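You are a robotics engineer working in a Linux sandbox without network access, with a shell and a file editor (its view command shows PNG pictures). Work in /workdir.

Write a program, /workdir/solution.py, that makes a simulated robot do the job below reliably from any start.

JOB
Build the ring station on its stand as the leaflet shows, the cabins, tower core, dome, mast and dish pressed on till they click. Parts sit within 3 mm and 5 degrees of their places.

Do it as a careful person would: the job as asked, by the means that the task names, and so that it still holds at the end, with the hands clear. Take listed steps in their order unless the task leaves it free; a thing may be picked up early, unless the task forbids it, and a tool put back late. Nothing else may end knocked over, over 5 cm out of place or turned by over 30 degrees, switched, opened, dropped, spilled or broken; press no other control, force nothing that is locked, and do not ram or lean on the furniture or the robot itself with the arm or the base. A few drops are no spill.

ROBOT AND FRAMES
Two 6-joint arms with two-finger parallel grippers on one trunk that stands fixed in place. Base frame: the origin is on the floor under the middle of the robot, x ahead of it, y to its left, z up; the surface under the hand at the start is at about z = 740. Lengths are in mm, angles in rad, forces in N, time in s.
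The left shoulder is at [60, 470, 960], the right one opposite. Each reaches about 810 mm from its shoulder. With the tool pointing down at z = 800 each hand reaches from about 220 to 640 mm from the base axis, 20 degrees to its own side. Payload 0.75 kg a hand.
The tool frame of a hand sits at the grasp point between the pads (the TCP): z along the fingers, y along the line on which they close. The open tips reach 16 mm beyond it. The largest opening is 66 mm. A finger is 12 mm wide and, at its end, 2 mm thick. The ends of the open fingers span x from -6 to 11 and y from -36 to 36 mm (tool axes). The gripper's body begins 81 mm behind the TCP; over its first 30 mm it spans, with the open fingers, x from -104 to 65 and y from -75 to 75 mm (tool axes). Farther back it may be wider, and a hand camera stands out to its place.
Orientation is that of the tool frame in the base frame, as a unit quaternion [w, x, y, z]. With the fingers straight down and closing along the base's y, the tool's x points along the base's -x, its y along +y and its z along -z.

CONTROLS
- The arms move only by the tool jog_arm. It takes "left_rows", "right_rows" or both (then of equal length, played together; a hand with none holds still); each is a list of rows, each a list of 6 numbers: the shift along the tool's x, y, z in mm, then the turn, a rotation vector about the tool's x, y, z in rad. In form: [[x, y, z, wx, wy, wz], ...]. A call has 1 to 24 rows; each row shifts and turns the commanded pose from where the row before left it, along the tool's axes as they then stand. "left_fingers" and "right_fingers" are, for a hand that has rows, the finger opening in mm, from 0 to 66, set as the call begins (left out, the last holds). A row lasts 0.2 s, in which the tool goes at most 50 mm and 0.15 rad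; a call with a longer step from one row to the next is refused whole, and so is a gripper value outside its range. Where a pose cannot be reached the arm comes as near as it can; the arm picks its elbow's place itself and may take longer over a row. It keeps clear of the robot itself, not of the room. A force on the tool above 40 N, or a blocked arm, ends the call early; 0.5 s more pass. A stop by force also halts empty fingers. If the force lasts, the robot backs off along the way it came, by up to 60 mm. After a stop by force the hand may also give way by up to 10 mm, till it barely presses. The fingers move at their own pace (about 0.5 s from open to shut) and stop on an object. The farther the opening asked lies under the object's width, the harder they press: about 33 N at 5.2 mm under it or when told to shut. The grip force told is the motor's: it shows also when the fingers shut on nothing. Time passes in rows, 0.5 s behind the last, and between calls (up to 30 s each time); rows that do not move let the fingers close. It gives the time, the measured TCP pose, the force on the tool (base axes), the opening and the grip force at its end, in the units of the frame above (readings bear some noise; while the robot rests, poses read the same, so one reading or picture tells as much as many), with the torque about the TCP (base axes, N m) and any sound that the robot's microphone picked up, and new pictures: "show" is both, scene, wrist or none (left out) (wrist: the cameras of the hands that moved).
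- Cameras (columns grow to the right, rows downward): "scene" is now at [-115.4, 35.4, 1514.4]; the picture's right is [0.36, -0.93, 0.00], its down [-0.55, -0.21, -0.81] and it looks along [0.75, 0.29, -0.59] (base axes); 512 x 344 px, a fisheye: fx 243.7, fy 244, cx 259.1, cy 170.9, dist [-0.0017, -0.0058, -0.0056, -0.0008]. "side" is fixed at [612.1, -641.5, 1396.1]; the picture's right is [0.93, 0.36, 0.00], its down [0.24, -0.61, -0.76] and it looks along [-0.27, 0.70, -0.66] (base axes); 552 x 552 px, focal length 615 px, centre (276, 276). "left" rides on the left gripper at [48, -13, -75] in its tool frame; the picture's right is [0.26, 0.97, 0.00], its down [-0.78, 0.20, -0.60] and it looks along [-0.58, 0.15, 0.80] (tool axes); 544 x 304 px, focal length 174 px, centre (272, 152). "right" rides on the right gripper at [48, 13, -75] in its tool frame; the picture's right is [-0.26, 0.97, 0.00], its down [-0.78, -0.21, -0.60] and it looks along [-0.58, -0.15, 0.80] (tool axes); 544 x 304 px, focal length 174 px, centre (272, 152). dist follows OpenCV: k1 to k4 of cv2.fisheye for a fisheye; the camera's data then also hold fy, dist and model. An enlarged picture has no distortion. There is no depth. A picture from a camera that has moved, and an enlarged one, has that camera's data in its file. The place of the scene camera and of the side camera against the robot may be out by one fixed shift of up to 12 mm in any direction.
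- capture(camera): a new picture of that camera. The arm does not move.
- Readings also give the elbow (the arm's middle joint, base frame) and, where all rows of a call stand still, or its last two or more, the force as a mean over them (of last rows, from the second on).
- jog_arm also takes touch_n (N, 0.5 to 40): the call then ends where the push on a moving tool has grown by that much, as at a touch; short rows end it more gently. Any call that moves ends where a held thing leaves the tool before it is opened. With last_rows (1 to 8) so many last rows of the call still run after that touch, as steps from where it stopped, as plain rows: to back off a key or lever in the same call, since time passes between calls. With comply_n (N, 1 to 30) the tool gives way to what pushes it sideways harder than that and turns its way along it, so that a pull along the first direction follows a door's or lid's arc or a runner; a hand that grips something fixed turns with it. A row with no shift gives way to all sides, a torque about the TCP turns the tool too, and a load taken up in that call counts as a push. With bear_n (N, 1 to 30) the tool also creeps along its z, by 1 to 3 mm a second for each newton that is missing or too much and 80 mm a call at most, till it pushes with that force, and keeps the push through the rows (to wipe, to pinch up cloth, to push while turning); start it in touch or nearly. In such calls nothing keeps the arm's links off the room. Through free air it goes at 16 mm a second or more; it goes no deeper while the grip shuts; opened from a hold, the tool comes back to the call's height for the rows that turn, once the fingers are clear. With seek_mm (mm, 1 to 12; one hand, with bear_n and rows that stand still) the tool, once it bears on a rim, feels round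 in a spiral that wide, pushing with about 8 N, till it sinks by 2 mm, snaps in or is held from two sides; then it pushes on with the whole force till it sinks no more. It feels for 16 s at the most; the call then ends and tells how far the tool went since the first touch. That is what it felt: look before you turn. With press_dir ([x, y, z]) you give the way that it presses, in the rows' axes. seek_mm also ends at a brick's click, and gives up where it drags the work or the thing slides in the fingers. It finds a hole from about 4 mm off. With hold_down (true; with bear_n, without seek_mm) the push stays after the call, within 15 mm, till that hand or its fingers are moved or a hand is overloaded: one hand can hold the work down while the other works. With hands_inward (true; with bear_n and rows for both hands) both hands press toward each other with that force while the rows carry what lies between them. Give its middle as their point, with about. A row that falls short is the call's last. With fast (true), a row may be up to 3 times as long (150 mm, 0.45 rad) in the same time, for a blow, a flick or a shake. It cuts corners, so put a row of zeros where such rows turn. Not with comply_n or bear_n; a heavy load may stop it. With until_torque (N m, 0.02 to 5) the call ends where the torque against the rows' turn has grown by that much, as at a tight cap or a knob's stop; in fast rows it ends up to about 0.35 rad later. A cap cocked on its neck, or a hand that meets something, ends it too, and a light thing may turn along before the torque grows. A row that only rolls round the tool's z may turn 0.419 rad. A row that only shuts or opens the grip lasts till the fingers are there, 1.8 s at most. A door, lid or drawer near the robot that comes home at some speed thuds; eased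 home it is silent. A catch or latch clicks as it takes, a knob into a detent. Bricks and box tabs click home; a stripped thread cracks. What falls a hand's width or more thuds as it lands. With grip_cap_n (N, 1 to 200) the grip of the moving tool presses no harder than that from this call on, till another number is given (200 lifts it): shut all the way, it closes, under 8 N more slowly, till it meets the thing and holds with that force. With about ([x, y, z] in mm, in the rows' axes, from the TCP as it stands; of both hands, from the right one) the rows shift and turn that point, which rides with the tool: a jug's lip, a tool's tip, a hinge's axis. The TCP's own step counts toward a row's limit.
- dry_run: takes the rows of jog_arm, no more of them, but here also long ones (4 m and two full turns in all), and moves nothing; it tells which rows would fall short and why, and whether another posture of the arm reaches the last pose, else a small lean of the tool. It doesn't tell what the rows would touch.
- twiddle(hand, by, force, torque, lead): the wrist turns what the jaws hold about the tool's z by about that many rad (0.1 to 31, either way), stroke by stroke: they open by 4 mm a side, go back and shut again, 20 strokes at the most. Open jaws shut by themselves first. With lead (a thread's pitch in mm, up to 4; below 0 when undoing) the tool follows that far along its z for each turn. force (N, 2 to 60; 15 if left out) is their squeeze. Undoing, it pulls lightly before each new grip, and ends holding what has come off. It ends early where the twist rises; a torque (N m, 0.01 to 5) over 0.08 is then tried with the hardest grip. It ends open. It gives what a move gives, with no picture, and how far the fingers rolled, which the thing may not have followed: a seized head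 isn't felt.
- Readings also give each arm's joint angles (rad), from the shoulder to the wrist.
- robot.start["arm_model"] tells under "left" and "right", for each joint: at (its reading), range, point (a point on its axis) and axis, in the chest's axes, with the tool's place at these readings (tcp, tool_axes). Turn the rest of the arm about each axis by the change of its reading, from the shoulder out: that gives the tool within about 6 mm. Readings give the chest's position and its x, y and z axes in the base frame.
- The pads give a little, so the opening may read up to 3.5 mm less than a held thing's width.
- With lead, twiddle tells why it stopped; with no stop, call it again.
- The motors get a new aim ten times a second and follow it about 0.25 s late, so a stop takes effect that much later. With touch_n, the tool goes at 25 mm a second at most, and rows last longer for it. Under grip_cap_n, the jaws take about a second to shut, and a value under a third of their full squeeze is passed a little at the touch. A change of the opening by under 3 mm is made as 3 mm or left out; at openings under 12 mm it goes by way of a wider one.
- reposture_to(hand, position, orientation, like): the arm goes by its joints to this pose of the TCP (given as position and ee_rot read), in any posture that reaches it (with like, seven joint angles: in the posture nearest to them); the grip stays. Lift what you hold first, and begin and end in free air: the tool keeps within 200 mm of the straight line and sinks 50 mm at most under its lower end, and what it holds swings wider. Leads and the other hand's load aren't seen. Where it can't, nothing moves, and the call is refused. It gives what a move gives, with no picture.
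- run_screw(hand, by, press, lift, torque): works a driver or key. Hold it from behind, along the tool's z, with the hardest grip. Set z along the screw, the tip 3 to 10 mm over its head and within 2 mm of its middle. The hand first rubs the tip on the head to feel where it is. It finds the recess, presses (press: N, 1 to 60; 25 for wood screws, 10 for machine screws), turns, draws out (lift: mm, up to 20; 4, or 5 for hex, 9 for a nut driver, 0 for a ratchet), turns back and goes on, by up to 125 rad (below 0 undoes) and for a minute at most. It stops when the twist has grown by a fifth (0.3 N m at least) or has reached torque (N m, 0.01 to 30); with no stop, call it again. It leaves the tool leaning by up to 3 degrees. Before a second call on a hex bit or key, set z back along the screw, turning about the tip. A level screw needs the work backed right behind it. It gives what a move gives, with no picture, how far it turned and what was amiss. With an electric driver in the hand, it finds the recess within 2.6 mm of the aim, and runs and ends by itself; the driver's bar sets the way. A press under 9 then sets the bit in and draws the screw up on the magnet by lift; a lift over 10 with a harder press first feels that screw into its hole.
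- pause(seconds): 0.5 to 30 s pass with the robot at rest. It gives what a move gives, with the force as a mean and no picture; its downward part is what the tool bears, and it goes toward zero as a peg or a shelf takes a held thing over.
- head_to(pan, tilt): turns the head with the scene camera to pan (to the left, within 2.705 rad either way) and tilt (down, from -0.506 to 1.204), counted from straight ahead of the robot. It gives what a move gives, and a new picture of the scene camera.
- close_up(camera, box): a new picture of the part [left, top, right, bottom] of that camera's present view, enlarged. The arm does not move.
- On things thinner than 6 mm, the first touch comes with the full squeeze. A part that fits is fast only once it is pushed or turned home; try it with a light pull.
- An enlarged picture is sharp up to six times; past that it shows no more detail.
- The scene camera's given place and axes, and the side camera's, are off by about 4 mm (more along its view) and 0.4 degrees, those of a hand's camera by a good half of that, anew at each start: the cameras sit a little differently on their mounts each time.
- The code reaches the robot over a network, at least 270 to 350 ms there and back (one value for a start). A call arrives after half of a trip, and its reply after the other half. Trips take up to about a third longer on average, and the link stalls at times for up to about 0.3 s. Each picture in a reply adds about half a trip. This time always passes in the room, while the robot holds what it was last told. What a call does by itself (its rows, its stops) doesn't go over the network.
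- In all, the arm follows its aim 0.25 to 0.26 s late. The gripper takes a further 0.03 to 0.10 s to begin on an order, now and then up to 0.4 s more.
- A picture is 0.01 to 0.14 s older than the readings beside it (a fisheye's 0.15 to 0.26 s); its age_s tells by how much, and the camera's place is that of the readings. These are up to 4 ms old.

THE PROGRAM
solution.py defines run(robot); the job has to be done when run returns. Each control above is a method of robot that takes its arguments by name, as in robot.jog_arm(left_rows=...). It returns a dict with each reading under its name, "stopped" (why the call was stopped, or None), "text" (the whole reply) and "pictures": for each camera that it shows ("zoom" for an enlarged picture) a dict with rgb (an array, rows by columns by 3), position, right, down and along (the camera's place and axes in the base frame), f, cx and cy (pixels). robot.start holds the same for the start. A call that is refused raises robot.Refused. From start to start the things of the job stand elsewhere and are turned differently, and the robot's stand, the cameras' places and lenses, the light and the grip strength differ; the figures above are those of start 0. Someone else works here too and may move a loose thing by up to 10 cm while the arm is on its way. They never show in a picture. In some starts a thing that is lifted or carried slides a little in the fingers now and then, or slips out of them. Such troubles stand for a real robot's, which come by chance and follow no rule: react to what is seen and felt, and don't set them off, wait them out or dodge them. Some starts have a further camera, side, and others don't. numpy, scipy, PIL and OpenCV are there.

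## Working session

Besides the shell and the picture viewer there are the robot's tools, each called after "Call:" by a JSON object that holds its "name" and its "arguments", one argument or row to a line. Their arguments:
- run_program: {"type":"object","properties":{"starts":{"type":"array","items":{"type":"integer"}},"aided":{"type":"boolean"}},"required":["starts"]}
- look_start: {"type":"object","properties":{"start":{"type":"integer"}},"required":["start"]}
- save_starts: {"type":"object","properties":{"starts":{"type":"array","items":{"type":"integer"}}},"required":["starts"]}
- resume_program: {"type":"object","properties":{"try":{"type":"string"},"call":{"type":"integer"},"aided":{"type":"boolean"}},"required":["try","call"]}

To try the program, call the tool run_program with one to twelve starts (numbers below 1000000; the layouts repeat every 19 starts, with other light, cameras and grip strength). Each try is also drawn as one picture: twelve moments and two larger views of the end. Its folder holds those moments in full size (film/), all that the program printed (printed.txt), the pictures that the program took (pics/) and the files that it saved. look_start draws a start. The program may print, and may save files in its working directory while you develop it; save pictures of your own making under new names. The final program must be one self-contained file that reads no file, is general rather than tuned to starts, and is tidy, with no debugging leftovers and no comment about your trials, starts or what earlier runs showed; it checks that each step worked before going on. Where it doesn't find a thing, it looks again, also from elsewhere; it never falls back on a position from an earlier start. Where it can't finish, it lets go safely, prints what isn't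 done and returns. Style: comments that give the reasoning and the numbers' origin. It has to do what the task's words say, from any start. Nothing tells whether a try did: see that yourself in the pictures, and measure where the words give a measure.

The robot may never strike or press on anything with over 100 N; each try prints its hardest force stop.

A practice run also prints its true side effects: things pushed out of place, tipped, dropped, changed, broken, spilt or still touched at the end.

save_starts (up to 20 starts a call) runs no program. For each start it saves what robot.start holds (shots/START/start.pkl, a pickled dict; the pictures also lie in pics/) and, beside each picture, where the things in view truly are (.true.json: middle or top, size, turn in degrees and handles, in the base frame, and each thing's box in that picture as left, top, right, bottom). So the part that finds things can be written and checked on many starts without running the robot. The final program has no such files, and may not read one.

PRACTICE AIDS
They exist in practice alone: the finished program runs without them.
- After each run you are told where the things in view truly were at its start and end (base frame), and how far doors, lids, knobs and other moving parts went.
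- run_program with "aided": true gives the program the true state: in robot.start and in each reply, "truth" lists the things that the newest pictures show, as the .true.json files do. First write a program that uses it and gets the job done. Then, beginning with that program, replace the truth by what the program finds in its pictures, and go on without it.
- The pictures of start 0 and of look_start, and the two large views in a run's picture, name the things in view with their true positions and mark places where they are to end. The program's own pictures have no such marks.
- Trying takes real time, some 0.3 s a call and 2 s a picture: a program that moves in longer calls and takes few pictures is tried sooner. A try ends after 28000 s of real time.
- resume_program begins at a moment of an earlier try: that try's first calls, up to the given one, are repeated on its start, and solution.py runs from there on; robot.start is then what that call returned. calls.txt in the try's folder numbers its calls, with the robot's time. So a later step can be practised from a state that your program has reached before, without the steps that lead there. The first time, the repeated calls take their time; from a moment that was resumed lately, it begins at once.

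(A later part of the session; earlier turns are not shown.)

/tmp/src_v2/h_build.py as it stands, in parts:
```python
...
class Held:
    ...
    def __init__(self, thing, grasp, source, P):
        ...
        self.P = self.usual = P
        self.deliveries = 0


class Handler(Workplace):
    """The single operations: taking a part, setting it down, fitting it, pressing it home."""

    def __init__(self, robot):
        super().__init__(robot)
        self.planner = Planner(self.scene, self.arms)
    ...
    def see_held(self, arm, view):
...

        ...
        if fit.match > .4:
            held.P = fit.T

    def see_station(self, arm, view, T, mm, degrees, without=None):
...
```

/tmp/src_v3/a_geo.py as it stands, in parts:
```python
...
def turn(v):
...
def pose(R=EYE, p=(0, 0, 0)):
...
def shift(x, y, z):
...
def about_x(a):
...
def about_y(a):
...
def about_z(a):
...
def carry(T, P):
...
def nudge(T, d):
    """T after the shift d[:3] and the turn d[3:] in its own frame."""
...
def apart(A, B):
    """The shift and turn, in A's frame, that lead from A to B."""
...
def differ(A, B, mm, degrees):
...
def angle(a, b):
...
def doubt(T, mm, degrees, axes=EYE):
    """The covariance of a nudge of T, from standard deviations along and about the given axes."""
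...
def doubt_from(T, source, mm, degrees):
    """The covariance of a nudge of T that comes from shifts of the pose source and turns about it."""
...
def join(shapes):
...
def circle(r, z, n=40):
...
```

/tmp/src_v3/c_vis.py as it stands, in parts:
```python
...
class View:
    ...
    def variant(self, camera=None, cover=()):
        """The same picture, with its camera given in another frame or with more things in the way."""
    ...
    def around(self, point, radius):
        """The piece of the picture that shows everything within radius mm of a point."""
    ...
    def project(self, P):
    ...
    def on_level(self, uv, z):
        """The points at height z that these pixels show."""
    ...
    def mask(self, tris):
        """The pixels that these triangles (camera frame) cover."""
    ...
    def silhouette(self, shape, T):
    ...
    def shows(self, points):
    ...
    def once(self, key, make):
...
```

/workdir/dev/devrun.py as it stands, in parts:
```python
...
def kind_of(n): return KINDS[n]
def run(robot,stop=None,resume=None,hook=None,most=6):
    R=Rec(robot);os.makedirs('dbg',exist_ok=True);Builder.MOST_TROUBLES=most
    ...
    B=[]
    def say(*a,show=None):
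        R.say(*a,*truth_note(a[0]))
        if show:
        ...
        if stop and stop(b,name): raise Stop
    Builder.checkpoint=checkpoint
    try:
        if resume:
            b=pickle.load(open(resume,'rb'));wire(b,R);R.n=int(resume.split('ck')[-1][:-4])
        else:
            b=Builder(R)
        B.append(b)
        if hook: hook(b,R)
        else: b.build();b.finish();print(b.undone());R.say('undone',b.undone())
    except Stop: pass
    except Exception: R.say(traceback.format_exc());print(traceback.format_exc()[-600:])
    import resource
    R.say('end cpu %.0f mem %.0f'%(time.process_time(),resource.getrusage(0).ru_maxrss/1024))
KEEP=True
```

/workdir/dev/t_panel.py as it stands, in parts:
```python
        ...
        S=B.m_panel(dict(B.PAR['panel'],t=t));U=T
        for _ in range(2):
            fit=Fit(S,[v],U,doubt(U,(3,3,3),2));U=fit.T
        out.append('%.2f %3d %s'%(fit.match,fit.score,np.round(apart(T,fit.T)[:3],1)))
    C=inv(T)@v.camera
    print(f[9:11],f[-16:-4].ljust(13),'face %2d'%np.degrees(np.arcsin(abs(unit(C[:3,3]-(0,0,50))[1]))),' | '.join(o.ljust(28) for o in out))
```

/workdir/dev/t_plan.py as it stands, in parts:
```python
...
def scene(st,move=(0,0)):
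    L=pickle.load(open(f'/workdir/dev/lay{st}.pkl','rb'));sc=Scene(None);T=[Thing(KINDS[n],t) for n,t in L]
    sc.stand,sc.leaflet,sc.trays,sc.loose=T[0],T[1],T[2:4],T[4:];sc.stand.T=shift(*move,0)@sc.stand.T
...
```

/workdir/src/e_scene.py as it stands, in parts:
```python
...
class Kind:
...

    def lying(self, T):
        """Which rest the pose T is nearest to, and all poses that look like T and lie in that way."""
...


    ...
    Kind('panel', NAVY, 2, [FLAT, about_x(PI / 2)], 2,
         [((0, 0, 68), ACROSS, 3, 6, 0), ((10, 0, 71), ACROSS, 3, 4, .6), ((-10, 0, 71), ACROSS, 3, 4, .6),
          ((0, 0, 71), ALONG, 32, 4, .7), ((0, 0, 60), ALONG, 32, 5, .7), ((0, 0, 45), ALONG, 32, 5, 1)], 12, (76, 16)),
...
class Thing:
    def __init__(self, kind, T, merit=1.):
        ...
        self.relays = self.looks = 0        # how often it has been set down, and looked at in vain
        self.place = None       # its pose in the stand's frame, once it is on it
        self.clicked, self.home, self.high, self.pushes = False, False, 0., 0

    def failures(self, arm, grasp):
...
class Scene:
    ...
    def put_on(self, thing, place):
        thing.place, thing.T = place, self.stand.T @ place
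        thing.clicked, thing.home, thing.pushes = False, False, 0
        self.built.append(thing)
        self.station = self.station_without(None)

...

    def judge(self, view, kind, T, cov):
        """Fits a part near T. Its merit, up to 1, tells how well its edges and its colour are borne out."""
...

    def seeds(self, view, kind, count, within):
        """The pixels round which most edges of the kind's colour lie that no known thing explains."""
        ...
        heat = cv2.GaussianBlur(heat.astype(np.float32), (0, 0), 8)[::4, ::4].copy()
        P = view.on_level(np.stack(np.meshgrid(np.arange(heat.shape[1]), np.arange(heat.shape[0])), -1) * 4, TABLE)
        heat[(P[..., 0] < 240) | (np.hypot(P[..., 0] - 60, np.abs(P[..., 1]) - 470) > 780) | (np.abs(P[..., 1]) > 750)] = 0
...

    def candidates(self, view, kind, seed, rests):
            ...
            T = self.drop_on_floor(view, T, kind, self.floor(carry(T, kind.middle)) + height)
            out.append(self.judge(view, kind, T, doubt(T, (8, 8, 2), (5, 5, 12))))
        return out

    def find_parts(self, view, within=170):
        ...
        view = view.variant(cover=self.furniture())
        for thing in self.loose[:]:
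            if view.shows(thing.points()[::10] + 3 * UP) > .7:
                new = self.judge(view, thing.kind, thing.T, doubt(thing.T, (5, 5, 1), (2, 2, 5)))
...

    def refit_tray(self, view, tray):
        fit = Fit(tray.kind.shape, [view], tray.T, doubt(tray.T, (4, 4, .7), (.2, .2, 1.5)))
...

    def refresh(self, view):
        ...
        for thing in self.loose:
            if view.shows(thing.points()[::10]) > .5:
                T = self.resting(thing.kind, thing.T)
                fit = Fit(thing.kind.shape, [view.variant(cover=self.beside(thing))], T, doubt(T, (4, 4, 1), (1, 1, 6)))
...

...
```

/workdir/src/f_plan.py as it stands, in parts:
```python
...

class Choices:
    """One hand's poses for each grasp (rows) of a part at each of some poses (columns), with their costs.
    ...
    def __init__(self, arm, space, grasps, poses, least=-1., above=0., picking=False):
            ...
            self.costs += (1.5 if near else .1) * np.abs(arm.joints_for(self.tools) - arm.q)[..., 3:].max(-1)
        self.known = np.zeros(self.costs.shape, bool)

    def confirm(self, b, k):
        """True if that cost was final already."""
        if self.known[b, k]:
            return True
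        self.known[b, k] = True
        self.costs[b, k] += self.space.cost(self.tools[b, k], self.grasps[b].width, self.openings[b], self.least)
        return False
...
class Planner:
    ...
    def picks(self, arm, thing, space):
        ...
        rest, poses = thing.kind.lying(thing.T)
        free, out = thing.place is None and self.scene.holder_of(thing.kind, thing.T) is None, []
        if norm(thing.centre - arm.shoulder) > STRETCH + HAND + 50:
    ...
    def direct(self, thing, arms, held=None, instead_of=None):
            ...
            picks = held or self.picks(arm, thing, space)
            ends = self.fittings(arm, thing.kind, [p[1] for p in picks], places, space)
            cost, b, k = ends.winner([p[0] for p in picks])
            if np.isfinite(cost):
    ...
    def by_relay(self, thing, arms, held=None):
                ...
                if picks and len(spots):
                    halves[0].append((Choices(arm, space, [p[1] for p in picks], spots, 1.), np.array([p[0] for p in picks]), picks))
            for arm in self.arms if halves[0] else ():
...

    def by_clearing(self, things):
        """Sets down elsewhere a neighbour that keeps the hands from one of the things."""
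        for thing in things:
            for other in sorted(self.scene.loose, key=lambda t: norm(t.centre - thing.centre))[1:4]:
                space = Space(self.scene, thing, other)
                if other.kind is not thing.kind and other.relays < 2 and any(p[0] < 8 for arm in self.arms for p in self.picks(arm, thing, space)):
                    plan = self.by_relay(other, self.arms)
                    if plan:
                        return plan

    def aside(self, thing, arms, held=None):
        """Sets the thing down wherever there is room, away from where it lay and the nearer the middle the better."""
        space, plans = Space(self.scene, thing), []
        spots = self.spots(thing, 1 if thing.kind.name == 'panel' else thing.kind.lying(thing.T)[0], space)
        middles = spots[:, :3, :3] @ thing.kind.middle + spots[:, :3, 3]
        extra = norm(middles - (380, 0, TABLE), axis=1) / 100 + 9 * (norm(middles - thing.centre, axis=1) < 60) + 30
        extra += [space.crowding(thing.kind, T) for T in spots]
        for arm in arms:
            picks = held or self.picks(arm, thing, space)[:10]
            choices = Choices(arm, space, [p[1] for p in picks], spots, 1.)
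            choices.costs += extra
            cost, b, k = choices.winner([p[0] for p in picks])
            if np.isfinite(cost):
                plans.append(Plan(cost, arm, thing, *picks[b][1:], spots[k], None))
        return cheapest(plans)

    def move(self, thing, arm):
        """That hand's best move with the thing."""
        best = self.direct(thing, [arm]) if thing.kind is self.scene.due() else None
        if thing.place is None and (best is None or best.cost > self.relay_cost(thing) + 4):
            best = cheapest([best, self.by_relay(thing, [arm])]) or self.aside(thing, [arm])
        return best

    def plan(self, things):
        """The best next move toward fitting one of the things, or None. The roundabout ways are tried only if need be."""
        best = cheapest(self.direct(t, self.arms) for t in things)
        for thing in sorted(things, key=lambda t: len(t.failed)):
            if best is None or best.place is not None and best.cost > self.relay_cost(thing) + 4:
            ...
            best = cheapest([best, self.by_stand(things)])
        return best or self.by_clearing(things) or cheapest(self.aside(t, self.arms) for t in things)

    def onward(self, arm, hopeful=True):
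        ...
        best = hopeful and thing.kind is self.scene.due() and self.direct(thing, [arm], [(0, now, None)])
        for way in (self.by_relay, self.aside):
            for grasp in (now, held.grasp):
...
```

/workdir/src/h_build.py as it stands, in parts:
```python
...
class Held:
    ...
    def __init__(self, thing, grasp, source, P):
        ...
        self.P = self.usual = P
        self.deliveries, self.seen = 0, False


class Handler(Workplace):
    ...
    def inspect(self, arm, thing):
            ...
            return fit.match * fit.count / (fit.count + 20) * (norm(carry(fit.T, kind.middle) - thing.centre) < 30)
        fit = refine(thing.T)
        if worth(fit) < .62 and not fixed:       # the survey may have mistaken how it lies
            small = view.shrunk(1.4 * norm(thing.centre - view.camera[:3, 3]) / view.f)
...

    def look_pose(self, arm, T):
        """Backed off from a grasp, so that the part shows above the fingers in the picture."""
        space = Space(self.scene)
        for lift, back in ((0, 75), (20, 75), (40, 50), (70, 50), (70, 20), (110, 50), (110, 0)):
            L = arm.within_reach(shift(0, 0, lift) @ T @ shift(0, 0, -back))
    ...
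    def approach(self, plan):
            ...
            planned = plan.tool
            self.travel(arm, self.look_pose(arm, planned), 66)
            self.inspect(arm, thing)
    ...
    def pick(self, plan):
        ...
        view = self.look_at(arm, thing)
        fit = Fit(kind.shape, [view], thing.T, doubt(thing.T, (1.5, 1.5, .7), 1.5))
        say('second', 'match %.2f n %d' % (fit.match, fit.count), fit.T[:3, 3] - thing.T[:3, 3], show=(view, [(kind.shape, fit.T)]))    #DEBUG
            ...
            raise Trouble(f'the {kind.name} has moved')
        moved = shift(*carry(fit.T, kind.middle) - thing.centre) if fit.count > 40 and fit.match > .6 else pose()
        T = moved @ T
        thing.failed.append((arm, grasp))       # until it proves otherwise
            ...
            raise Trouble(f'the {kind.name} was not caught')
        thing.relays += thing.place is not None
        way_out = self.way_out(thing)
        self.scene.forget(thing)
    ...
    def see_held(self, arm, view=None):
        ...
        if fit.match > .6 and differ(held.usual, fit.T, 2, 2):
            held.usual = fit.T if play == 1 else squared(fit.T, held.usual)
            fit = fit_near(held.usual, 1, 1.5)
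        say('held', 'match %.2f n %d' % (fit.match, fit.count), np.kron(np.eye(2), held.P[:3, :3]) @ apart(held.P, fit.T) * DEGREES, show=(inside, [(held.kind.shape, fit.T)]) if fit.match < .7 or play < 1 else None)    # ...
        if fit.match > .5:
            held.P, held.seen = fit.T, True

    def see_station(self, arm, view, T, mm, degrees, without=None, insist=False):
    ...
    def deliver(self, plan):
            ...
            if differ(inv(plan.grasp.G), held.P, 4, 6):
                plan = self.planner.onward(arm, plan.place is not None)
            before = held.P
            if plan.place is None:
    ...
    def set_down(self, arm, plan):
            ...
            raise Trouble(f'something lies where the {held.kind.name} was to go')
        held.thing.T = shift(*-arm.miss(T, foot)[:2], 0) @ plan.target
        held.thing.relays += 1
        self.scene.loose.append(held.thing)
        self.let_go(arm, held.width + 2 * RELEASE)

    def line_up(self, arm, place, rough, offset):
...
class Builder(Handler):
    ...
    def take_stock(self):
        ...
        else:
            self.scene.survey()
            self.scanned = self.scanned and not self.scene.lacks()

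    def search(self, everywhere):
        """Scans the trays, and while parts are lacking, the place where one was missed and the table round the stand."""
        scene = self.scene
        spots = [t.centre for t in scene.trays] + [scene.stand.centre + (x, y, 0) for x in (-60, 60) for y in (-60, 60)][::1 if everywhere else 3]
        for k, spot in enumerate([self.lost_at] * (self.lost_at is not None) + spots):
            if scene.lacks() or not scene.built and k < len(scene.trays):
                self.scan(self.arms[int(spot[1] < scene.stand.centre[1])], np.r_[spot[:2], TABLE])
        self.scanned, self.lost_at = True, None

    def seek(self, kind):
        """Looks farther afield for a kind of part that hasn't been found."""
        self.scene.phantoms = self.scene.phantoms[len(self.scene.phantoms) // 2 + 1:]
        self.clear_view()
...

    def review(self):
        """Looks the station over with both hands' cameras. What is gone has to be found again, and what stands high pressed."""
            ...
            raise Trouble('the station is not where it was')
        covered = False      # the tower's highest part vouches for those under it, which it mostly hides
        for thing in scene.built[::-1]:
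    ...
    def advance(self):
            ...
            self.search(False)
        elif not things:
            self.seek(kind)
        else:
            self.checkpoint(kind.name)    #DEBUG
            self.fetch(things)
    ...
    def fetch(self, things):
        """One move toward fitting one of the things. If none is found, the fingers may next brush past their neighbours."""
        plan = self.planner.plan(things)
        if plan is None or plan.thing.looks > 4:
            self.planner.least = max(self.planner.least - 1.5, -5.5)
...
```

```bash
cd /workdir; python3 - <<'EOF'
import sys; sys.path.insert(0,'/workdir/dev'); from ed import *
sub(H,"            held.usual = fit.T if play == 1 else squared(fit.T, held.usual)\n","            held.usual = fit.T\n")
sub(H,"            held.P, held.seen = fit.T, True\n","            held.P = fit.T\n")
sub(H,"        self.deliveries, self.seen = 0, False\n","""        self.deliveries = 0

    def barely(self):
        \"\"\"Whether it has slid so far that the fingertips hold it by less than 4 mm.\"\"\"
        points = carry(self.P, self.kind.skin)
        points = points[np.abs(points[:, 0] - TIP[0]) < 6]
        return not (points[np.abs(points[:, 1]) > self.width / 2 - 1.5, 2] < TIP[2] - 4).any()
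""")
sub(H,'''    def look_pose(self, arm, T):
        """Backed off from a grasp, so that the part shows above the fingers in the picture."""
        space = Space(self.scene)
''','''    def look_pose(self, arm, plan):
        """Backed off from a grasp, so that the part shows above the fingers in the picture."""
        space, T = Space(self.scene), plan.tool
        if plan.grasp.width < 5:        # from there a plate would show edge on, which tells little
            T = min((T @ about_x(a) for a in (-.45, .45)), key=lambda U: arm.strain(U @ shift(0, 0, -75)))
''')
sub(H,"self.look_pose(arm, planned)","self.look_pose(arm, plan)")
sub(H,"doubt(thing.T, (1.5, 1.5, .7), 1.5))","doubt(thing.T, (1.5, 1.5, .7), .1 if grasp.width < 5 else 1.5))")
sub(H,"""        moved = shift(*carry(fit.T, kind.middle) - thing.centre) if fit.count > 40 and fit.match > .6 else pose()
""","""        pads = carry(T, TIP)
        moved = shift(*carry(fit.T @ inv(thing.T), pads) - pads) if fit.count > 40 and fit.match > .6 else pose()
""")
sub(H,"""                plan = self.planner.onward(arm, plan.place is not None)
""","""                # A part that is barely held is not carried in over the station.
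                far = norm((arm.tool() - self.scene.stand.T)[:2, 3]) > 120
                plan = self.planner.onward(arm, plan.place is not None and not (far and held.barely()))
""")
sub(P,"""        self.known = np.zeros(self.costs.shape, bool)
""","""        self.known = np.zeros(self.costs.shape, bool)

    def shun_long_ways(self):
        \"\"\"For a hand that holds the part already: every further swing is a chance to lose it.\"\"\"
        if self.arm.held:
            self.costs += 3 * np.abs(self.arm.joints_for(self.tools) - self.arm.q).max(-1)
        return self
""")
sub(P,"ends = self.fittings(arm, thing.kind, [p[1] for p in picks], places, space)\n","ends = self.fittings(arm, thing.kind, [p[1] for p in picks], places, space).shun_long_ways()\n")
sub(P,"halves[0].append((Choices(arm, space, [p[1] for p in picks], spots, 1.), np.array([p[0] for p in picks]), picks))",
 "choices = Choices(arm, space, [p[1] for p in picks], spots, 1.).shun_long_ways()\n                    halves[0].append((choices, np.array([p[0] for p in picks]), picks))")
sub(P,"choices = Choices(arm, space, [p[1] for p in picks], spots, 1.)\n            choices.costs += extra","choices = Choices(arm, space, [p[1] for p in picks], spots, 1.).shun_long_ways()\n            choices.costs += extra")
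sub(S,"ACROSS, 3, 4, .6), ((-10, 0, 71), ACROSS, 3, 4, .6)","ACROSS, 3, 4, 2), ((-10, 0, 71), ACROSS, 3, 4, 2)")
EOF
grep -n "seen\b" src/h_build.py | head; cat dev/fake.py; cd dev; python3 - <<'EOF'
from dv import *
from h_build import *
for n in 'segment cabin deck dish mast dome core panel'.split():
    k=KINDS[n];out=[]
    for g in sorted(grasps(k,0),key=lambda g:g.cost)[:60:12]:
        r=[]
        for dz in (0,2,3,4,5,6):
            h=Held(Thing(k,pose()),g,None,inv(g.G)@shift(*-dz*k.rests[0][2,:3]));r.append(int(h.barely()))
        out.append(''.join(map(str,r)))
    print(n,out)
EOF
```

```text
238:        """The station's pose, seen from the hover."""
305:            seen = self.see_station(arm, view, rough, 1.2, .7, insist=True)
306:            stand = stand if seen is None else seen
452:            self.scene.move_stand(self.scene.stand_seen())
473:            raise Trouble(f'no {kind.name} is to be seen')
"""dev only: a crude stand-in for the robot that catches Python errors. No physics; Fit is replaced by the identity."""
from dv import *
import devrun, h_build, g_job, e_scene, c_vis, d_arm
from h_build import *
from t_plan import scene, FR
class F:
    Refused=ValueError
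    def __init__(s):
        s.start=FR.start;s.A={n:Arm(FR,n) for n in('left','right')};s.T={n:a.forward(a.q) for n,a in s.A.items()};s.o=dict(left=66,right=66);s.t=0;s.b=None
    def rep(s):
        r=dict(stopped=None,text='heard: snap' if np.random.rand()<.1 else '',time_s=s.t)
        for n,a in s.A.items():
            q=a.inverse(s.T[n]);q=q+a.lag(q).mean(0)
            r.update({n+'_joint angles':np.insert(q,2,0),n+'_position':a.forward(q)[:3,3],n+'_opening':s.o[n],n+'_wrist_force':[0,0,0],n+'_wrist_torque':[0,0,0],n+'_gripper_force':0})
        return r
    def jog_arm(s,**k):
        for n in s.A:
            rows=k.get(n+'_rows',[]);assert len(rows)<=24
            for row in rows:
                assert norm(row[:3])<=50 and norm(row[3:])<=.15,row
                s.T[n]=nudge(s.T[n],row);s.t+=.2
            if n+'_fingers' in k: s.o[n]=k[n+'_fingers'] or s.o[n]-2*PLAY
        s.t+=.85;return s.rep()
    def reposture_to(s,hand,position,orientation,like):
        s.T[hand]=pose(Rotation.from_quat(np.roll(orientation,-1)).as_matrix(),position);s.t+=1.05;return s.rep()
    def pause(s,seconds): return s.rep()
    def close_up(s,camera,box):
        a=s.A[camera];q=a.inverse(s.T[camera]);C=a.forward(q+a.lag(q).mean(0))@a.eye_read;s.t+=.5;k=544/(box[2]-box[0])
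        return dict(pictures=dict(zoom=dict(rgb=np.zeros((304,544,3),np.uint8),f=174*k,cx=(272-box[0])*k,cy=(152-box[1])*k,right=C[:3,0],down=C[:3,1],along=C[:3,2],position=C[:3,3])),text='')
def init(self,shape,views,prior,cov,start=None,first=0):
    self.T,self.cov,self.match,self.rim,self.count,self.score=prior,cov/100,.9,.9,200,1
Fit.__init__=init;c_vis.sweep=lambda shape,T,view,reach:(1,T)
def survey(self,*a): pass
st=int(sys.argv[1])
def first(self):
    s=scene(st);self.stand,self.leaflet,self.trays,self.loose=s.stand,s.leaflet,s.trays,s.loose
Scene.first_survey=first;Scene.find_parts=survey;Scene.survey=survey;Scene.stand_seen=lambda s:s.stand.T
os.system('rm -rf /tmp/fake;mkdir /tmp/fake');sc=scene(st);scene=lambda st:sc;os.chdir('/tmp/fake');devrun.KEEP=False;devrun.draw=lambda *a:np.zeros((2,2,3),np.uint8)
sys.path.insert(0,'/workdir');import solution
devrun.run(F(),hook=solution.hook if len(sys.argv)>3 else None,stop=lambda b,n:len(b.scene.built)>=int(sys.argv[2]))
segment ['000011', '000011', '000011', '000011', '000011']
cabin ['000000', '000000', '000000', '000000', '000000']
deck ['001111', '001111', '000111']
dish ['001111', '000001', '000000']
mast ['000111', '000111', '000011', '001111', '000111']
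dome ['000000', '000000', '000000']
core ['000000', '000000', '000000', '000000', '000000']
panel ['000000', '000000', '000000', '000001', '000001']
```

```bash
cd /workdir; python3 - <<'EOF'
import sys; sys.path.insert(0,'/workdir/dev'); from ed import *
# ---- scene
sub(S,"""        self.place = None       # its pose in the stand's frame, once it is on it
""","""        self.place = None       # its pose in the stand's frame, once it is on it
        self.fallen = False     # whether it lies anyhow on the station, rather than flat on the table
""")
between(S,"    def seeds(self, view, kind, count, within):","        P = view.on_level(np.stack(np.meshgrid(np.arange(heat.shape[1])",'''    def heat(self, view, kind, solids, outlines):
        """How many edges of the kind's colour lie round each pixel, outside the solids and off the known outlines."""
        free = view.rgb.any(2) * (1 - view.mask(view.cover[view.cover[:, :, 2].max(1) < 150]))       # less the hand's own fingers
        for shape, T in solids:
            free[view.silhouette(shape, T) > 0] = 0
        for shape, T in outlines:
            for u in Contour(shape, T, view, 5000).u:
                cv2.circle(free, (round(u[0]), round(u[1])), 3, 0, -1)
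        edges = view.once('edges', lambda: norm(np.dstack(view.slopes(1.)), axis=2))
        heat = edges ** 2 / (edges ** 2 + .04 ** 2) * view.likeness(kind.paint) * cv2.erode(free, np.ones((7, 7)))
        return cv2.GaussianBlur(heat.astype(np.float32), (0, 0), 8)

    def seeds(self, view, kind, count, within):
        """The pixels most likely to show a part of that kind on the table."""
        solids = self.solids() + [(SHAPES['leaflet'], self.leaflet.T @ shift(0, 0, 6))] * bool(self.leaflet)
        heat = self.heat(view, kind, solids, [(t.kind.shape, t.T) for t in self.trays])[::4, ::4].copy()
''')
sub(S,"""        for thing in self.loose[:]:
            if view.shows(thing.points()[::10] + 3 * UP) > .7:""","""        for thing in self.loose[:]:
            if not thing.fallen and view.shows(thing.points()[::10] + 3 * UP) > .7:""")
sub(S,"""            if view.shows(thing.points()[::10]) > .5:
""","""            if not thing.fallen and view.shows(thing.points()[::10]) > .5:
""")
sub(S,"""    def refit_tray(self, view, tray):""",'''    def find_fallen(self, views, kind):
        """Searches the station, as several views show it, for a part that lies on it in any way."""
        views = [v.variant(cover=[(self.station, self.stand.T)]) for v in views]
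        grid = carry(self.stand.T, np.mgrid[-112:113:4, -112:113:4, 6:140:4].reshape(3, 57, -1).transpose(1, 2, 0))
        heats = [sample(self.heat(v, kind, [], [(self.station, self.stand.T)]), v.project(grid)) for v in views]
        heat, found = np.mean(np.sqrt(heats), 0), []
        for _ in range(3):
            k = np.unravel_index(heat.argmax(), heat.shape)
            pieces = [views[n].around(grid[k], 2 * kind.radius + 15) for n in np.argsort([-h[k] for h in heats])]
            heat[norm(grid - grid[k], axis=2) < 12 + kind.radius / 2] = 0
            # Sliding the part's picture in one view after another settles its place; the worse turns drop out on the way.
            tries = [(0, shift(*grid[k]) @ R) for R in kind.tumbles()]
            for piece, keep in zip(pieces[:3] + pieces[:1], (150, 60, 30, 8)):
                swept = [(score, *sweep(kind.sketch, T, piece, 12 + kind.radius * .7)) for score, T in tries]
                tries = sorted([(a + b, T) for a, b, T in swept], key=lambda t: -t[0])[:keep]
            for _, T in tries:
                for _ in range(2):
                    fit = Fit(kind.sketch, pieces, T, doubt_from(T, T @ shift(*kind.middle), 5, 10))
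                    T = fit.T
                found.append(Thing(kind, T, fit.merit(kind, pieces)))
        for thing in sorted(found, key=lambda t: -t.merit):
            if thing.merit > .5 and not any(map(thing.overlaps, self.loose + self.built)):
                thing.fallen = True
                self.loose.append(thing)
                return

    def refit_tray(self, view, tray):''')
between(S,"    def judge(self, view, kind, T, cov):","    def heat(",'''    def judge(self, views, kind, T, cov):
        """Fits a part near T. Its merit, up to 1, tells how well its edges and its colour are borne out."""
        pieces = [v.around(carry(T, kind.middle), kind.radius + 15) for v in views]
        fit = Fit(kind.sketch, pieces, T, cov, first=1)
        masks = [cv2.erode(v.silhouette(kind.sketch, fit.T), np.ones((2, 2))) > 0 for v in pieces]
        inside = np.concatenate([v.likeness(kind.paint)[mask] for v, mask in zip(pieces, masks)])
        filled = inside.mean() if len(inside) else 0
        return Thing(kind, fit.T, (fit.match + fit.rim) / 2 * min(1, .25 + 1.5 * filled) * fit.count / (fit.count + 3))

''')
sub(S,"self.judge(view, ","self.judge([view], ",0)
sub(S,"""                for _ in range(2):
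                    fit = Fit(kind.sketch, pieces, T, doubt_from(T, T @ shift(*kind.middle), 5, 10))
                    T = fit.T
                found.append(Thing(kind, T, fit.merit(kind, pieces)))
""","""                cov = doubt_from(T, T @ shift(*kind.middle), 5, 10)
                found.append(self.judge(views, kind, Fit(kind.sketch, pieces, T, cov).T, cov))
""")
sub(S,"""    def lying(self, T):""",'''    def tumbles(self):
        """Poses with the part's middle at the origin and turned in all ways, some 20 degrees apart."""
        n = 240 if self.symmetry == ROUND else 110       # its axis runs through a spiral that covers the sphere evenly
        spins = np.arange(0, 2 * PI / self.symmetry - .01, rad(20))
        return [about_z(2.4 * k) @ about_y(np.arccos(1 - 2 * k / (n - 1))) @ about_z(a) @ shift(*-self.middle) for k in range(n) for a in spins]

    def lying(self, T):''')
# ---- planner
sub(P,"thing.place is None and self.scene.holder_of(thing.kind, thing.T) is None, []","thing.place is None and not thing.fallen and self.scene.holder_of(thing.kind, thing.T) is None, []")
sub(P,'''class Choices:''','''def on_edge(kind, grasp):
    """The least tilted pose in which a hand with that grasp can set a part on the table, so that it tips onto its underside."""
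    for tilt in rad([0, 25, -25, 45, -45, 55, -55, 65, -65, 73, -73]):      # up to 73 degrees its weight lies on that side
        T = pose(turn(tilt * grasp.G[:3, 1])) @ shift(*-kind.middle)
        T = shift(0, 0, -carry(T, kind.skin)[:, 2].min()) @ T
        if carry(T @ grasp.G, CORNERS)[:, 2].min() > BODY_ROOM + TRAY_FLOOR + 2:
            return T


class Choices:''')
between(P,"    def by_clearing(self, things):","    def move(self, thing, arm):",'''    def by_clearing(self, things):
        """Sets down elsewhere a neighbour that keeps the hands from one of the things."""
        def open_to_hands(thing, *without):
            return any(p[0] < 8 for arm in self.arms for p in self.picks(arm, thing, Space(self.scene, thing, *without)))
        for thing in (t for t in things if not t.fallen and not open_to_hands(t)):
            for other in sorted(self.scene.loose, key=lambda t: norm(t.centre - thing.centre))[1:4]:
                plan = other.kind is not thing.kind and other.relays < 2 and open_to_hands(thing, other) and self.by_relay(other, self.arms)
                if plan:
                    return plan

    def aside(self, thing, arms, held=None, right_it=False):
        """Sets the thing down wherever there is room, away from where it lay and the nearer the middle the better.

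        To right it, the hand takes it leaning far to one side and sets it on its edge leaning far to the other."""
        kind, space, plans = thing.kind, Space(self.scene, thing), []
        rest = 0 if right_it else 1 if kind.name == 'panel' else kind.lying(thing.T)[0]
        spots = self.spots(thing, rest, space)
        middles = spots[:, :3, :3] @ kind.middle + spots[:, :3, 3]
        extra = norm(middles - (380, 0, TABLE), axis=1) / 100 + 9 * (norm(middles - thing.centre, axis=1) < 60) + 30
        extra += [space.crowding(kind, T) for T in spots]
        for arm in arms:
            picks = [(*p, on_edge(kind, p[1]) if right_it else kind.rests[rest]) for p in held or self.picks(arm, thing, space)]
            picks = [(cost, g, source, inv(kind.rests[rest]) @ T) for cost, g, source, T in picks if T is not None][:40 if right_it else 10]
            choices = Choices(arm, space, [Grasp(tilt @ g.G, 60 if right_it else g.width, 0) for _, g, _, tilt in picks], spots, 1.)
            choices.shun_long_ways().costs += extra
            cost, b, k = choices.winner([p[0] for p in picks])
            if np.isfinite(cost):
                plans.append(Plan(cost, arm, thing, *picks[b][1:3], spots[k] @ picks[b][3], None))
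        return cheapest(plans)

    def last_resort(self, thing, arms, held=None):
        upturned = thing.T[2, 2] < -.5 and thing.kind.name in ('segment', 'deck', 'dome', 'dish')
        return upturned and self.aside(thing, arms, held, True) or self.aside(thing, arms, held)

''')
sub(P,"or self.aside(thing, [arm])\n","or self.last_resort(thing, [arm])\n")
sub(P,"cheapest(self.aside(t, self.arms) for t in things)","cheapest(self.last_resort(t, self.arms) for t in things)")
sub(P,"for way in (self.by_relay, self.aside):","for way in (self.by_relay, self.last_resort):")
# ---- handler
sub(H,'''        fit = refine(thing.T)
        if worth(fit) < .62 and not fixed:''','''        fit = Fit(kind.shape, [view], thing.T, doubt_from(thing.T, shift(*thing.centre), 2, 3)) if thing.fallen else refine(thing.T)
        if worth(fit) < .62 and not fixed and not thing.fallen:''')
sub(H,"        thing.relays += thing.place is not None\n","        thing.relays += thing.place is not None\n")
sub(H,"""        held.thing.T = shift(*-arm.miss(T, foot)[:2], 0) @ plan.target
        held.thing.relays += 1
        self.scene.loose.append(held.thing)
        self.let_go(arm, held.width + 2 * RELEASE)
""","""        held.thing.T = self.scene.resting(held.kind, shift(*-arm.miss(T, foot)[:2], 0) @ plan.target)
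        held.thing.relays += 1
        held.thing.fallen = False
        self.scene.loose.append(held.thing)
        tips_over = differ(held.thing.T, plan.target, 99, 20)       # then it needs room to fall between the fingers
        self.let_go(arm, 66 if tips_over else held.width + 2 * RELEASE)
""")
sub(S,"        thing.clicked, thing.home, thing.pushes = False, False, 0\n","        thing.fallen, thing.clicked, thing.home, thing.pushes = False, False, False, 0\n")
between(H,"    def review(self):","        covered = False",'''    def station_views(self, count):
        """So many pictures of the station by each hand, from sides well apart, each with the station's pose in it."""
        scene, views, sides = self.scene, [], [UP]
        for arm in self.arms:
            tools = self.lookouts(arm, scene.stand.T[:3, 3] + 90 * UP, 200, 260, 30)
            ways = [(T @ arm.eye)[:3, 3] - scene.stand.centre for T in tools]
            for _ in range(min(count, len(tools))):
                k = np.argmax([min(angle(way, side) for side in sides) - .2 * arm.strain(T) for T, way in zip(tools, ways)])
                sides.append(ways[k])
                self.travel(arm, tools[k], 66)
                view = arm.look(carry(scene.stand.T, scene.station.ends.reshape(-1, 3)), 1.1 if count == 1 else 1.3)
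                stand = self.see_station(arm, view, scene.stand.T, 3, 1.5)
                views += [(view, stand)] * (stand is not None)
        if not views:
            raise Trouble('the station is not where it was')
        return views

    def search_station(self):
        """Looks on the station itself for the parts that are lacking."""
        scene = self.scene
        views = [view.variant(scene.stand.T @ inv(stand) @ view.camera) for view, stand in self.station_views(2)]
        for kind in (k for k in KINDS.values() if scene.missing(k)):
            scene.find_fallen(views, kind)
        say('fallen', [(t.kind.name, round(float(t.merit), 2), t.centre, np.degrees(angle(t.T[:3, 2], UP))) for t in scene.loose if t.fallen], keep=(views, scene))    #DEBUG

    def review(self):
        """Looks the station over. What is gone has to be found again, and what stands high pressed."""
        scene, views = self.scene, self.station_views(1)
''')
between(H,"    def search(self, everywhere):","    def seek(",'''    def search(self, everywhere):
        """Scans the trays, and while parts are lacking, the place where one was missed, the station and the table round it."""
        scene = self.scene
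        if scene.lacks() and (everywhere or self.lost_at is not None and norm((self.lost_at - scene.stand.centre)[:2]) < 150):
            self.search_station()
        spots = [t.centre for t in scene.trays] + [scene.stand.centre + (x, y, 0) for x in (-60, 60) for y in (-60, 60)][::1 if everywhere else 3]
        for k, spot in enumerate([self.lost_at] * (self.lost_at is not None) + spots):
            if scene.lacks() or not scene.built and k < len(scene.trays):
                self.scan(self.arms[int(spot[1] < scene.stand.centre[1])], np.r_[spot[:2], TABLE])
        self.scanned, self.lost_at = True, None

''')
sub(H,"""        else:
            self.scene.survey()
            self.scanned""","""        else:
            for thing in [t for t in self.scene.loose if t.fallen]:       # it may have been dislodged
                self.scene.forget(thing)
                self.lost_at = thing.centre
            self.scene.survey()
            self.scanned""")
sub(H,"        plan = self.planner.plan(things)\n        if plan is None or","        plan = self.planner.plan([t for t in things if t.fallen]) or self.planner.plan(things)      # a fallen one is in the way\n        if plan is None or")
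sub(P,"        best = cheapest(self.direct(t, self.arms) for t in things)\n        for thing in sorted","        if not things:\n            return None\n        best = cheapest(self.direct(t, self.arms) for t in things)\n        for thing in sorted")
# ---- dev wrapper: injected drops
D='/workdir/dev/devrun.py'
sub(D,"    def say(*a,show=None):\n","""    def say(*a,show=None,keep=None):
        if keep:
            vs,sc=keep;vs=[v.variant() for v in vs];r,sc.robot=sc.robot,None
            for v in vs: v.kept={}
            pickle.dump((vs,sc,getattr(R,'last_truth',None)),open('dbg/%04d_%s.pkl'%(R.n,a[0]),'wb'));sc.robot=r
""")
sub(D,"hook=None,most=6):","hook=None,most=6,drops=None):")
sub(D,"    Builder.checkpoint=checkpoint\n","""    Builder.checkpoint=checkpoint
    if drops:
        # drops: kind -> list of distances from the stand's axis at which the fingers open in mid-carry
        jog0=Arm.jog
        def jog(arm,rows,opening=None):
            todo=arm.held and drops.get(arm.held.kind.name)
            if todo and opening is None:
                T=arm.tool();c=B[0].scene.stand.T[:2,3]
                for k,row in enumerate(rows):
                    T=nudge(T,np.array(row))
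                    if norm(T[:2,3]-c)<todo[0] and T[2,3]>790:
                        todo.pop(0);R.say('DROP',arm.held.kind.name,T[:3,3],'r %.0f'%norm(T[:2,3]-c))
                        if k>1: jog0(arm,rows[:k-1])
                        jog0(arm,rows[max(k-1,0):k+1],arm.opening+6);jog0(arm,[[0]*6]*3,0);arm.aim=arm.q
                        drops['last']=arm.held.kind.name
                        raise Trouble('injected drop')
            jog0(arm,rows,opening)
        Arm.jog=jog
        take0=Builder.take_stock
        def take(b):
            take0(b)
            if drops.get('last'):
                tt=R.r.capture(camera='scene').get('truth',[]);R.n+=1;c=b.scene.stand.T[:3,3]
                R.say('LANDED',[(np.round(t['centre']-c),round(norm((t['centre']-c)[:2])),t['tilt']) for t in tt if NAME.get(t['name'])==drops['last']]);drops['last']=None
        Builder.take_stock=take
""")
EOF
cat > solution.py <<'EOF'
import sys; sys.path[:0]=['/workdir/src','/workdir/dev']
import devrun
def run(robot): devrun.run(robot,most=12,drops=dict(segment=[130,85],cabin=[150,90],core=[140],deck=[60],dome=[130],mast=[140],dish=[120],panel=[150]))
EOF
cd dev; python3 fake.py 0 16; grep -c . /tmp/fake/log.txt; grep -E "TROUBLE|Error|undone|end cpu" /tmp/fake/log.txt
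```

```text
['a core has not gone home']
484
 146.5 #83 TROUBLE something keeps the hand from the segment
 318.2 #208 TROUBLE something keeps the hand from the segment
1187.6 #796 undone ['a core has not gone home']
1187.6 #796 end cpu 61 mem 235
```

Call:
{"name": "run_program", "arguments": {
  "starts": [19,23],
  "aided": true
}}

```text
start 19: the program ran to its end; ended at 1150 s after 632 calls; force stops 0; side effects: none; picture: runs/028_start19/film.png
truly, at the start (base frame, mm): station stand middle [431.0, -8.0, 773.0], turned 87.0 degrees; ring segment middle [625.0, 283.0, 745.0], turned 60.0 degrees; cabin middle [546.0, 162.0, 754.0], turned -90.0 degrees; ring segment middle [492.0, 276.0, 750.0], turned -90.0 degrees; cabin middle [482.0, 162.0, 754.0], turned -90.0 degrees; ring segment middle [434.0, 276.0, 750.0], turned -90.0 degrees; cabin middle [418.0, 162.0, 754.0], turned -90.0 degrees; ring segment middle [376.0, 276.0, 750.0], turned -90.0 degrees; cabin middle [354.0, 162.0, 754.0], turned -90.0 degrees; deck ring middle [474.0, -258.0, 750.0], turned -21.0 degrees; solar panel middle [537.0, -187.0, 785.0], turned -88.0 degrees; solar panel middle [540.0, -277.0, 785.0], turned -88.0 degrees; tower core middle [487.0, -167.0, 759.0], turned -118.0 degrees; dome middle [402.0, -197.0, 756.0], turned 81.0 degrees; mast middle [417.0, -249.0, 751.0], turned -97.0 degrees; radar dish middle [344.0, -210.0, 754.0], turned -17.0 degrees
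truly, at the end (base frame, mm): station stand middle [431.0, -8.0, 773.0], turned 86.0 degrees; ring segment middle [485.0, 39.0, 793.0], turned -49.0 degrees; cabin middle [510.0, -14.0, 807.0], turned 176.0 degrees; ring segment middle [478.0, -63.0, 793.0], turned -139.0 degrees; cabin middle [437.0, 72.0, 807.0], turned 86.0 degrees; ring segment middle [376.0, -55.0, 793.0], turned 131.0 degrees; cabin middle [376.0, 46.0, 757.0], turned -42.0 degrees; ring segment middle [384.0, 47.0, 793.0], turned 41.0 degrees; cabin middle [351.0, -2.0, 807.0], turned -4.0 degrees; deck ring middle [474.0, -258.0, 750.0], turned -21.0 degrees; solar panel middle [537.0, -187.0, 785.0], turned -88.0 degrees; solar panel middle [540.0, -277.0, 785.0], turned -88.0 degrees; tower core middle [487.0, -167.0, 759.0], turned -118.0 degrees; dome middle [402.0, -197.0, 756.0], turned 81.0 degrees; mast middle [417.0, -249.0, 751.0], turned -97.0 degrees; radar dish middle [344.0, -210.0, 754.0], turned -17.0 degrees
['1 cabin not fitted', '1 core not fitted', '1 deck not fitted', '1 dome not fitted', '1 mast not fitted', '1 dish not fitted', '2 panel not fitted']

start 23: the program ran to its end; ended at 922 s after 510 calls; force stops 0; side effects: none; picture: runs/028_start23/film.png
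truly, at the start (base frame, mm): station stand middle [402.0, -166.0, 773.0], turned 171.0 degrees; ring segment middle [590.0, 152.0, 745.0], turned -79.0 degrees; cabin middle [484.0, 9.0, 754.0], turned -92.0 degrees; ring segment middle [434.0, 125.0, 750.0], turned -92.0 degrees; cabin middle [420.0, 11.0, 754.0], turned -92.0 degrees; ring segment middle [376.0, 127.0, 750.0], turned -92.0 degrees; cabin middle [349.0, 32.0, 754.0], turned -47.0 degrees; ring segment middle [302.0, 142.0, 750.0], turned 102.0 degrees; cabin middle [292.0, 15.0, 754.0], turned -92.0 degrees; deck ring middle [412.0, -433.0, 750.0], turned -90.0 degrees; solar panel middle [487.0, -347.0, 785.0], turned -90.0 degrees; solar panel middle [486.0, -437.0, 785.0], turned -90.0 degrees; tower core middle [444.0, -365.0, 759.0], turned -23.0 degrees; dome middle [356.0, -338.0, 756.0], turned 3.0 degrees; mast middle [360.0, -378.0, 751.0], turned 152.0 degrees; radar dish middle [312.0, -479.0, 754.0], turned 80.0 degrees
truly, at the end (base frame, mm): station stand middle [402.0, -166.0, 773.0], turned 171.0 degrees; ring segment middle [358.0, -107.0, 793.0], turned 37.0 degrees; cabin middle [508.0, 3.0, 757.0], turned -2.0 degrees; ring segment middle [445.0, -224.0, 793.0], turned -144.0 degrees; cabin middle [418.0, 14.0, 754.0], turned -89.0 degrees; ring segment middle [462.0, 84.0, 761.0], turned -82.0 degrees; cabin middle [349.0, 32.0, 754.0], turned -47.0 degrees; ring segment middle [344.0, -208.0, 793.0], turned 126.0 degrees; cabin middle [292.0, 15.0, 754.0], turned -92.0 degrees; deck ring middle [412.0, -433.0, 750.0], turned -90.0 degrees; solar panel middle [487.0, -347.0, 785.0], turned -90.0 degrees; solar panel middle [486.0, -437.0, 785.0], turned -90.0 degrees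; tower core middle [444.0, -365.0, 759.0], turned -23.0 degrees; dome middle [356.0, -338.0, 756.0], turned 3.0 degrees; mast middle [360.0, -378.0, 751.0], turned 152.0 degrees; radar dish middle [312.0, -479.0, 754.0], turned 80.0 degrees
['1 segment not fitted', '4 cabin not fitted', '1 core not fitted', '1 deck not fitted', '1 dome not fitted', '1 mast not fitted', '1 dish not fitted', '2 panel not fitted']
```

```bash
cd /workdir; python3 lg.py 028_start19 0 2000 'DROP|LANDED|TROUBLE|fallen|inspect|pick|set down|Error|checkpoint' | cut -c1-260 | tail -52; echo; python3 lg.py 028_start23 0 2000 'DROP|LANDED|TROUBLE|fallen|inspect|pick|set down|Error|checkpoint' | cut -c1-260
```

```text
127 TROUBLE the segment slipped out
136 LANDED [(array([192., 292., 5.]), 349, 0), (array([2., 138., 13.]), 138, 6), (array([-86., 109., 11.]), 139, 7), (array([-57., 285., 10.]), 290, 0)]
136 == checkpoint segment 0 cpu 28
140 inspect segment match 0.96 n 360 [0.05 0.03 -0.31] tilt 1.0
140 pick left segment cost 0.8 lean 14 width 17 skew [0. 0. 0.] [385.91 276.35 747.22] 
176 == checkpoint segment 1 cpu 31
181 inspect segment match 0.97 n 428 [-0.03 -0.03 0.01] tilt 0.2
181 pick left segment cost 1.7 lean 21 width 17 skew [0. 0. 0.] [638.43 308.63 742.88] 
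215 == checkpoint segment 2 cpu 33
219 inspect segment match 0.94 n 433 [-0.11 -0.01 5.87] tilt 6.8
219 pick left segment cost 1.3 lean 15 width 17 skew [0. 0. 0.] [334.5 91.14 747.95] 
256 == checkpoint segment 3 cpu 35
262 inspect segment match 0.92 n 423 [-9.16 5.96 2.92] tilt 5.5
262 pick left segment cost 12.8 lean 12 width 17 skew [0. 0. 0.] [464.73 100.96 751.91] relay
282 set down segment [0.27 0.74 -0.8 0.3 0.07 0.05]
284 == checkpoint segment 3 cpu 38
291 inspect segment match 0.92 n 493 [-0.05 -0.01 2.35] tilt 0.2
291 pick right segment cost 4.4 lean 14 width 17 skew [0. 0. 0.] [339.19 67.24 744.75] 
340 == checkpoint cabin 4 cpu 41
346 inspect cabin match 0.94 n 500 [0.04 0.15 0.68] tilt 2.0
346 pick left cabin cost 0.4 lean 21 width 19.7 skew [0. 0. 0.] [419.76 172.92 750.09] 
357 DROP cabin [415.41 140.27 845.75] r 150
360 TROUBLE injected drop
360 TROUBLE the cabin slipped out
369 LANDED [(array([113., 171., 14.]), 205, 0), (array([49., 171., 14.]), 178, 0), (array([-13., 175., 14.]), 175, 0), (array([-79., 171., 14.]), 188, 0)]
377 == checkpoint cabin 4 cpu 45
383 inspect cabin match 0.95 n 500 [-0.11 0.01 0.91] tilt 0.5
383 pick left cabin cost 0.5 lean 21 width 19.7 skew [0. 0. 0.] [419.2 165.74 750.32] 
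393 DROP cabin [370.18 54.23 864.97] r 89
396 TROUBLE injected drop
396 TROUBLE the cabin slipped out
405 LANDED [(array([113., 171., 14.]), 205, 0), (array([49., 171., 14.]), 178, 0), (array([-56., 52., 18.]), 76, 82), (array([-79., 171., 14.]), 188, 0)]
413 == checkpoint cabin 4 cpu 51
419 inspect cabin match 0.97 n 500 [-0.06 0.12 0.85] tilt 0.6
419 pick left cabin cost 0.5 lean 21 width 19.7 skew [0. 0. 0.] [353.43 161.35 750.27] 
475 == checkpoint cabin 5 cpu 55
479 inspect cabin match 0.88 n 500 [0.01 -0.02 0.35] tilt 1.5
479 pick left cabin cost 0.6 lean 13 width 19.7 skew [0. 0. 0.] [482.72 161.56 749.49] 
533 == checkpoint cabin 6 cpu 60
537 inspect cabin match 0.92 n 500 [-0.19 -0.04 0.89] tilt 0.6
537 pick left cabin cost 3.8 lean 35 width 19.7 skew [0. 0. 0.] [550.82 161.33 750.98] 
573 == checkpoint cabin 7 cpu 65
573 TROUBLE no hand can take the cabin
589 == checkpoint cabin 7 cpu 86
594 inspect cabin match 0.92 n 41 [-1.43 -4.52 -1.41] tilt 89.6
598 inspect cabin match 0.77 n 43 [11.54 -24.02 -9.72] tilt 179.9
598 == checkpoint cabin 7 cpu 123
598 TROUBLE no hand can take the cabin
614 == checkpoint cabin 7 cpu 177
614 TROUBLE no hand can take the cabin
630 == checkpoint cabin 7 cpu 241
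630 TROUBLE no hand can take the cabin

81 == checkpoint segment 0 cpu 18
86 inspect segment match 0.90 n 494 [-0.05 -0.11 0.79] tilt 0.7
86 pick right segment cost 2.1 lean 35 width 17 skew [0. 0. 0.] [383.2 119.16 749.64] 
95 DROP segment [467.58 -63.8 855.58] r 116
98 TROUBLE injected drop
98 TROUBLE the segment slipped out
107 LANDED [(array([185., 313., 5.]), 364, 0), (array([29., 286., 10.]), 288, 0), (array([43., 149., 17.]), 155, 137), (array([-103., 303., 10.]), 321, 0)]
107 == checkpoint segment 0 cpu 24
111 inspect segment match 0.91 n 495 [-0.02 0.29 2.46] tilt 0.5
111 pick left segment cost 3.2 lean 35 width 17 skew [0. 0. 0.] [588.52 182.98 746.41] 
128 DROP segment [429.51 -81.89 859.03] r 84
130 TROUBLE injected drop
130 TROUBLE the segment slipped out
140 LANDED [(array([102., 62., 5.]), 119, 0), (array([31., 287., 10.]), 288, 0), (array([45., 150., 17.]), 156, 137), (array([-101., 304., 10.]), 320, 0)]
140 == checkpoint segment 0 cpu 28
144 inspect segment match 0.97 n 458 [0. -0.03 0.65] tilt 0.4
144 pick right segment cost 1.4 lean 14 width 17 skew [0. 0. 0.] [520.08 -102.71 743.05] 
182 == checkpoint segment 1 cpu 30
186 inspect segment match 0.89 n 493 [-0.07 -0.15 0.43] tilt 0.6
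186 pick right segment cost 2.9 lean 35 width 17 skew [0. 0. 0.] [437.91 104.69 749.34] 
223 == checkpoint segment 2 cpu 32
227 inspect segment match 0.96 n 428 [-0.03 -0.05 0.67] tilt 1.1
227 pick right segment cost 3.3 lean 35 width 17 skew [0. 0. 0.] [297.26 132.24 749.74] 
230 TROUBLE the segment has moved
249 == checkpoint segment 2 cpu 35
254 inspect segment match 0.96 n 495 [0.05 -0.04 0.96] tilt 0.2
254 pick right segment cost 6.4 lean 35 width 17 skew [0. 0. -17.19] [348.77 154.31 749.84] 
292 == checkpoint segment 3 cpu 38
298 inspect segment match 0.44 n 341 [-1.74 7.94 23.87] tilt 172.6
298 TROUBLE the segment is not where it was
316 == checkpoint segment 3 cpu 47
319 pick right segment cost 0.7 lean 14 width 17 skew [0. 0. 0.] [470.42 -113.93 790.35] 
358 == checkpoint segment 3 cpu 61
362 inspect segment match 0.44 n 42 [4.05 -19.58 -1.11] tilt 176.9
362 TROUBLE the segment is not where it was
378 == checkpoint segment 3 cpu 66
383 inspect segment match 0.93 n 363 [-10.57 -7.52 5.84] tilt 136.0
383 == checkpoint segment 3 cpu 76
387 inspect segment match 0.85 n 325 [-0.3 0.36 0.47] tilt 135.6
387 pick right segment cost 41.1 lean 47 width 17 skew [0. -0. 17.19] [445.24 -2.88 761.99] relay
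409 TROUBLE the segment keeps sliding
425 set down segment [0.29 0.01 1. -0.27 -0.28 0.05]
438 == checkpoint segment 3 cpu 104
444 inspect segment match 0.10 n 427 [20.76 5.9 -0.53] tilt 0.7
444 TROUBLE the segment is not where it was
462 == checkpoint segment 3 cpu 108
468 inspect segment match 0.40 n 115 [6.21 -10.93 -5.45] tilt 169.9
468 TROUBLE the segment is not where it was
484 == checkpoint segment 3 cpu 117
488 inspect segment match 0.08 n 286 [3.32 -1.22 -0.09] tilt 0.4
488 TROUBLE the segment is not where it was
504 == checkpoint segment 3 cpu 124
508 inspect segment match 0.02 n 461 [20.1 10.66 0.32] tilt 0.3
508 TROUBLE the segment is not where it was
```

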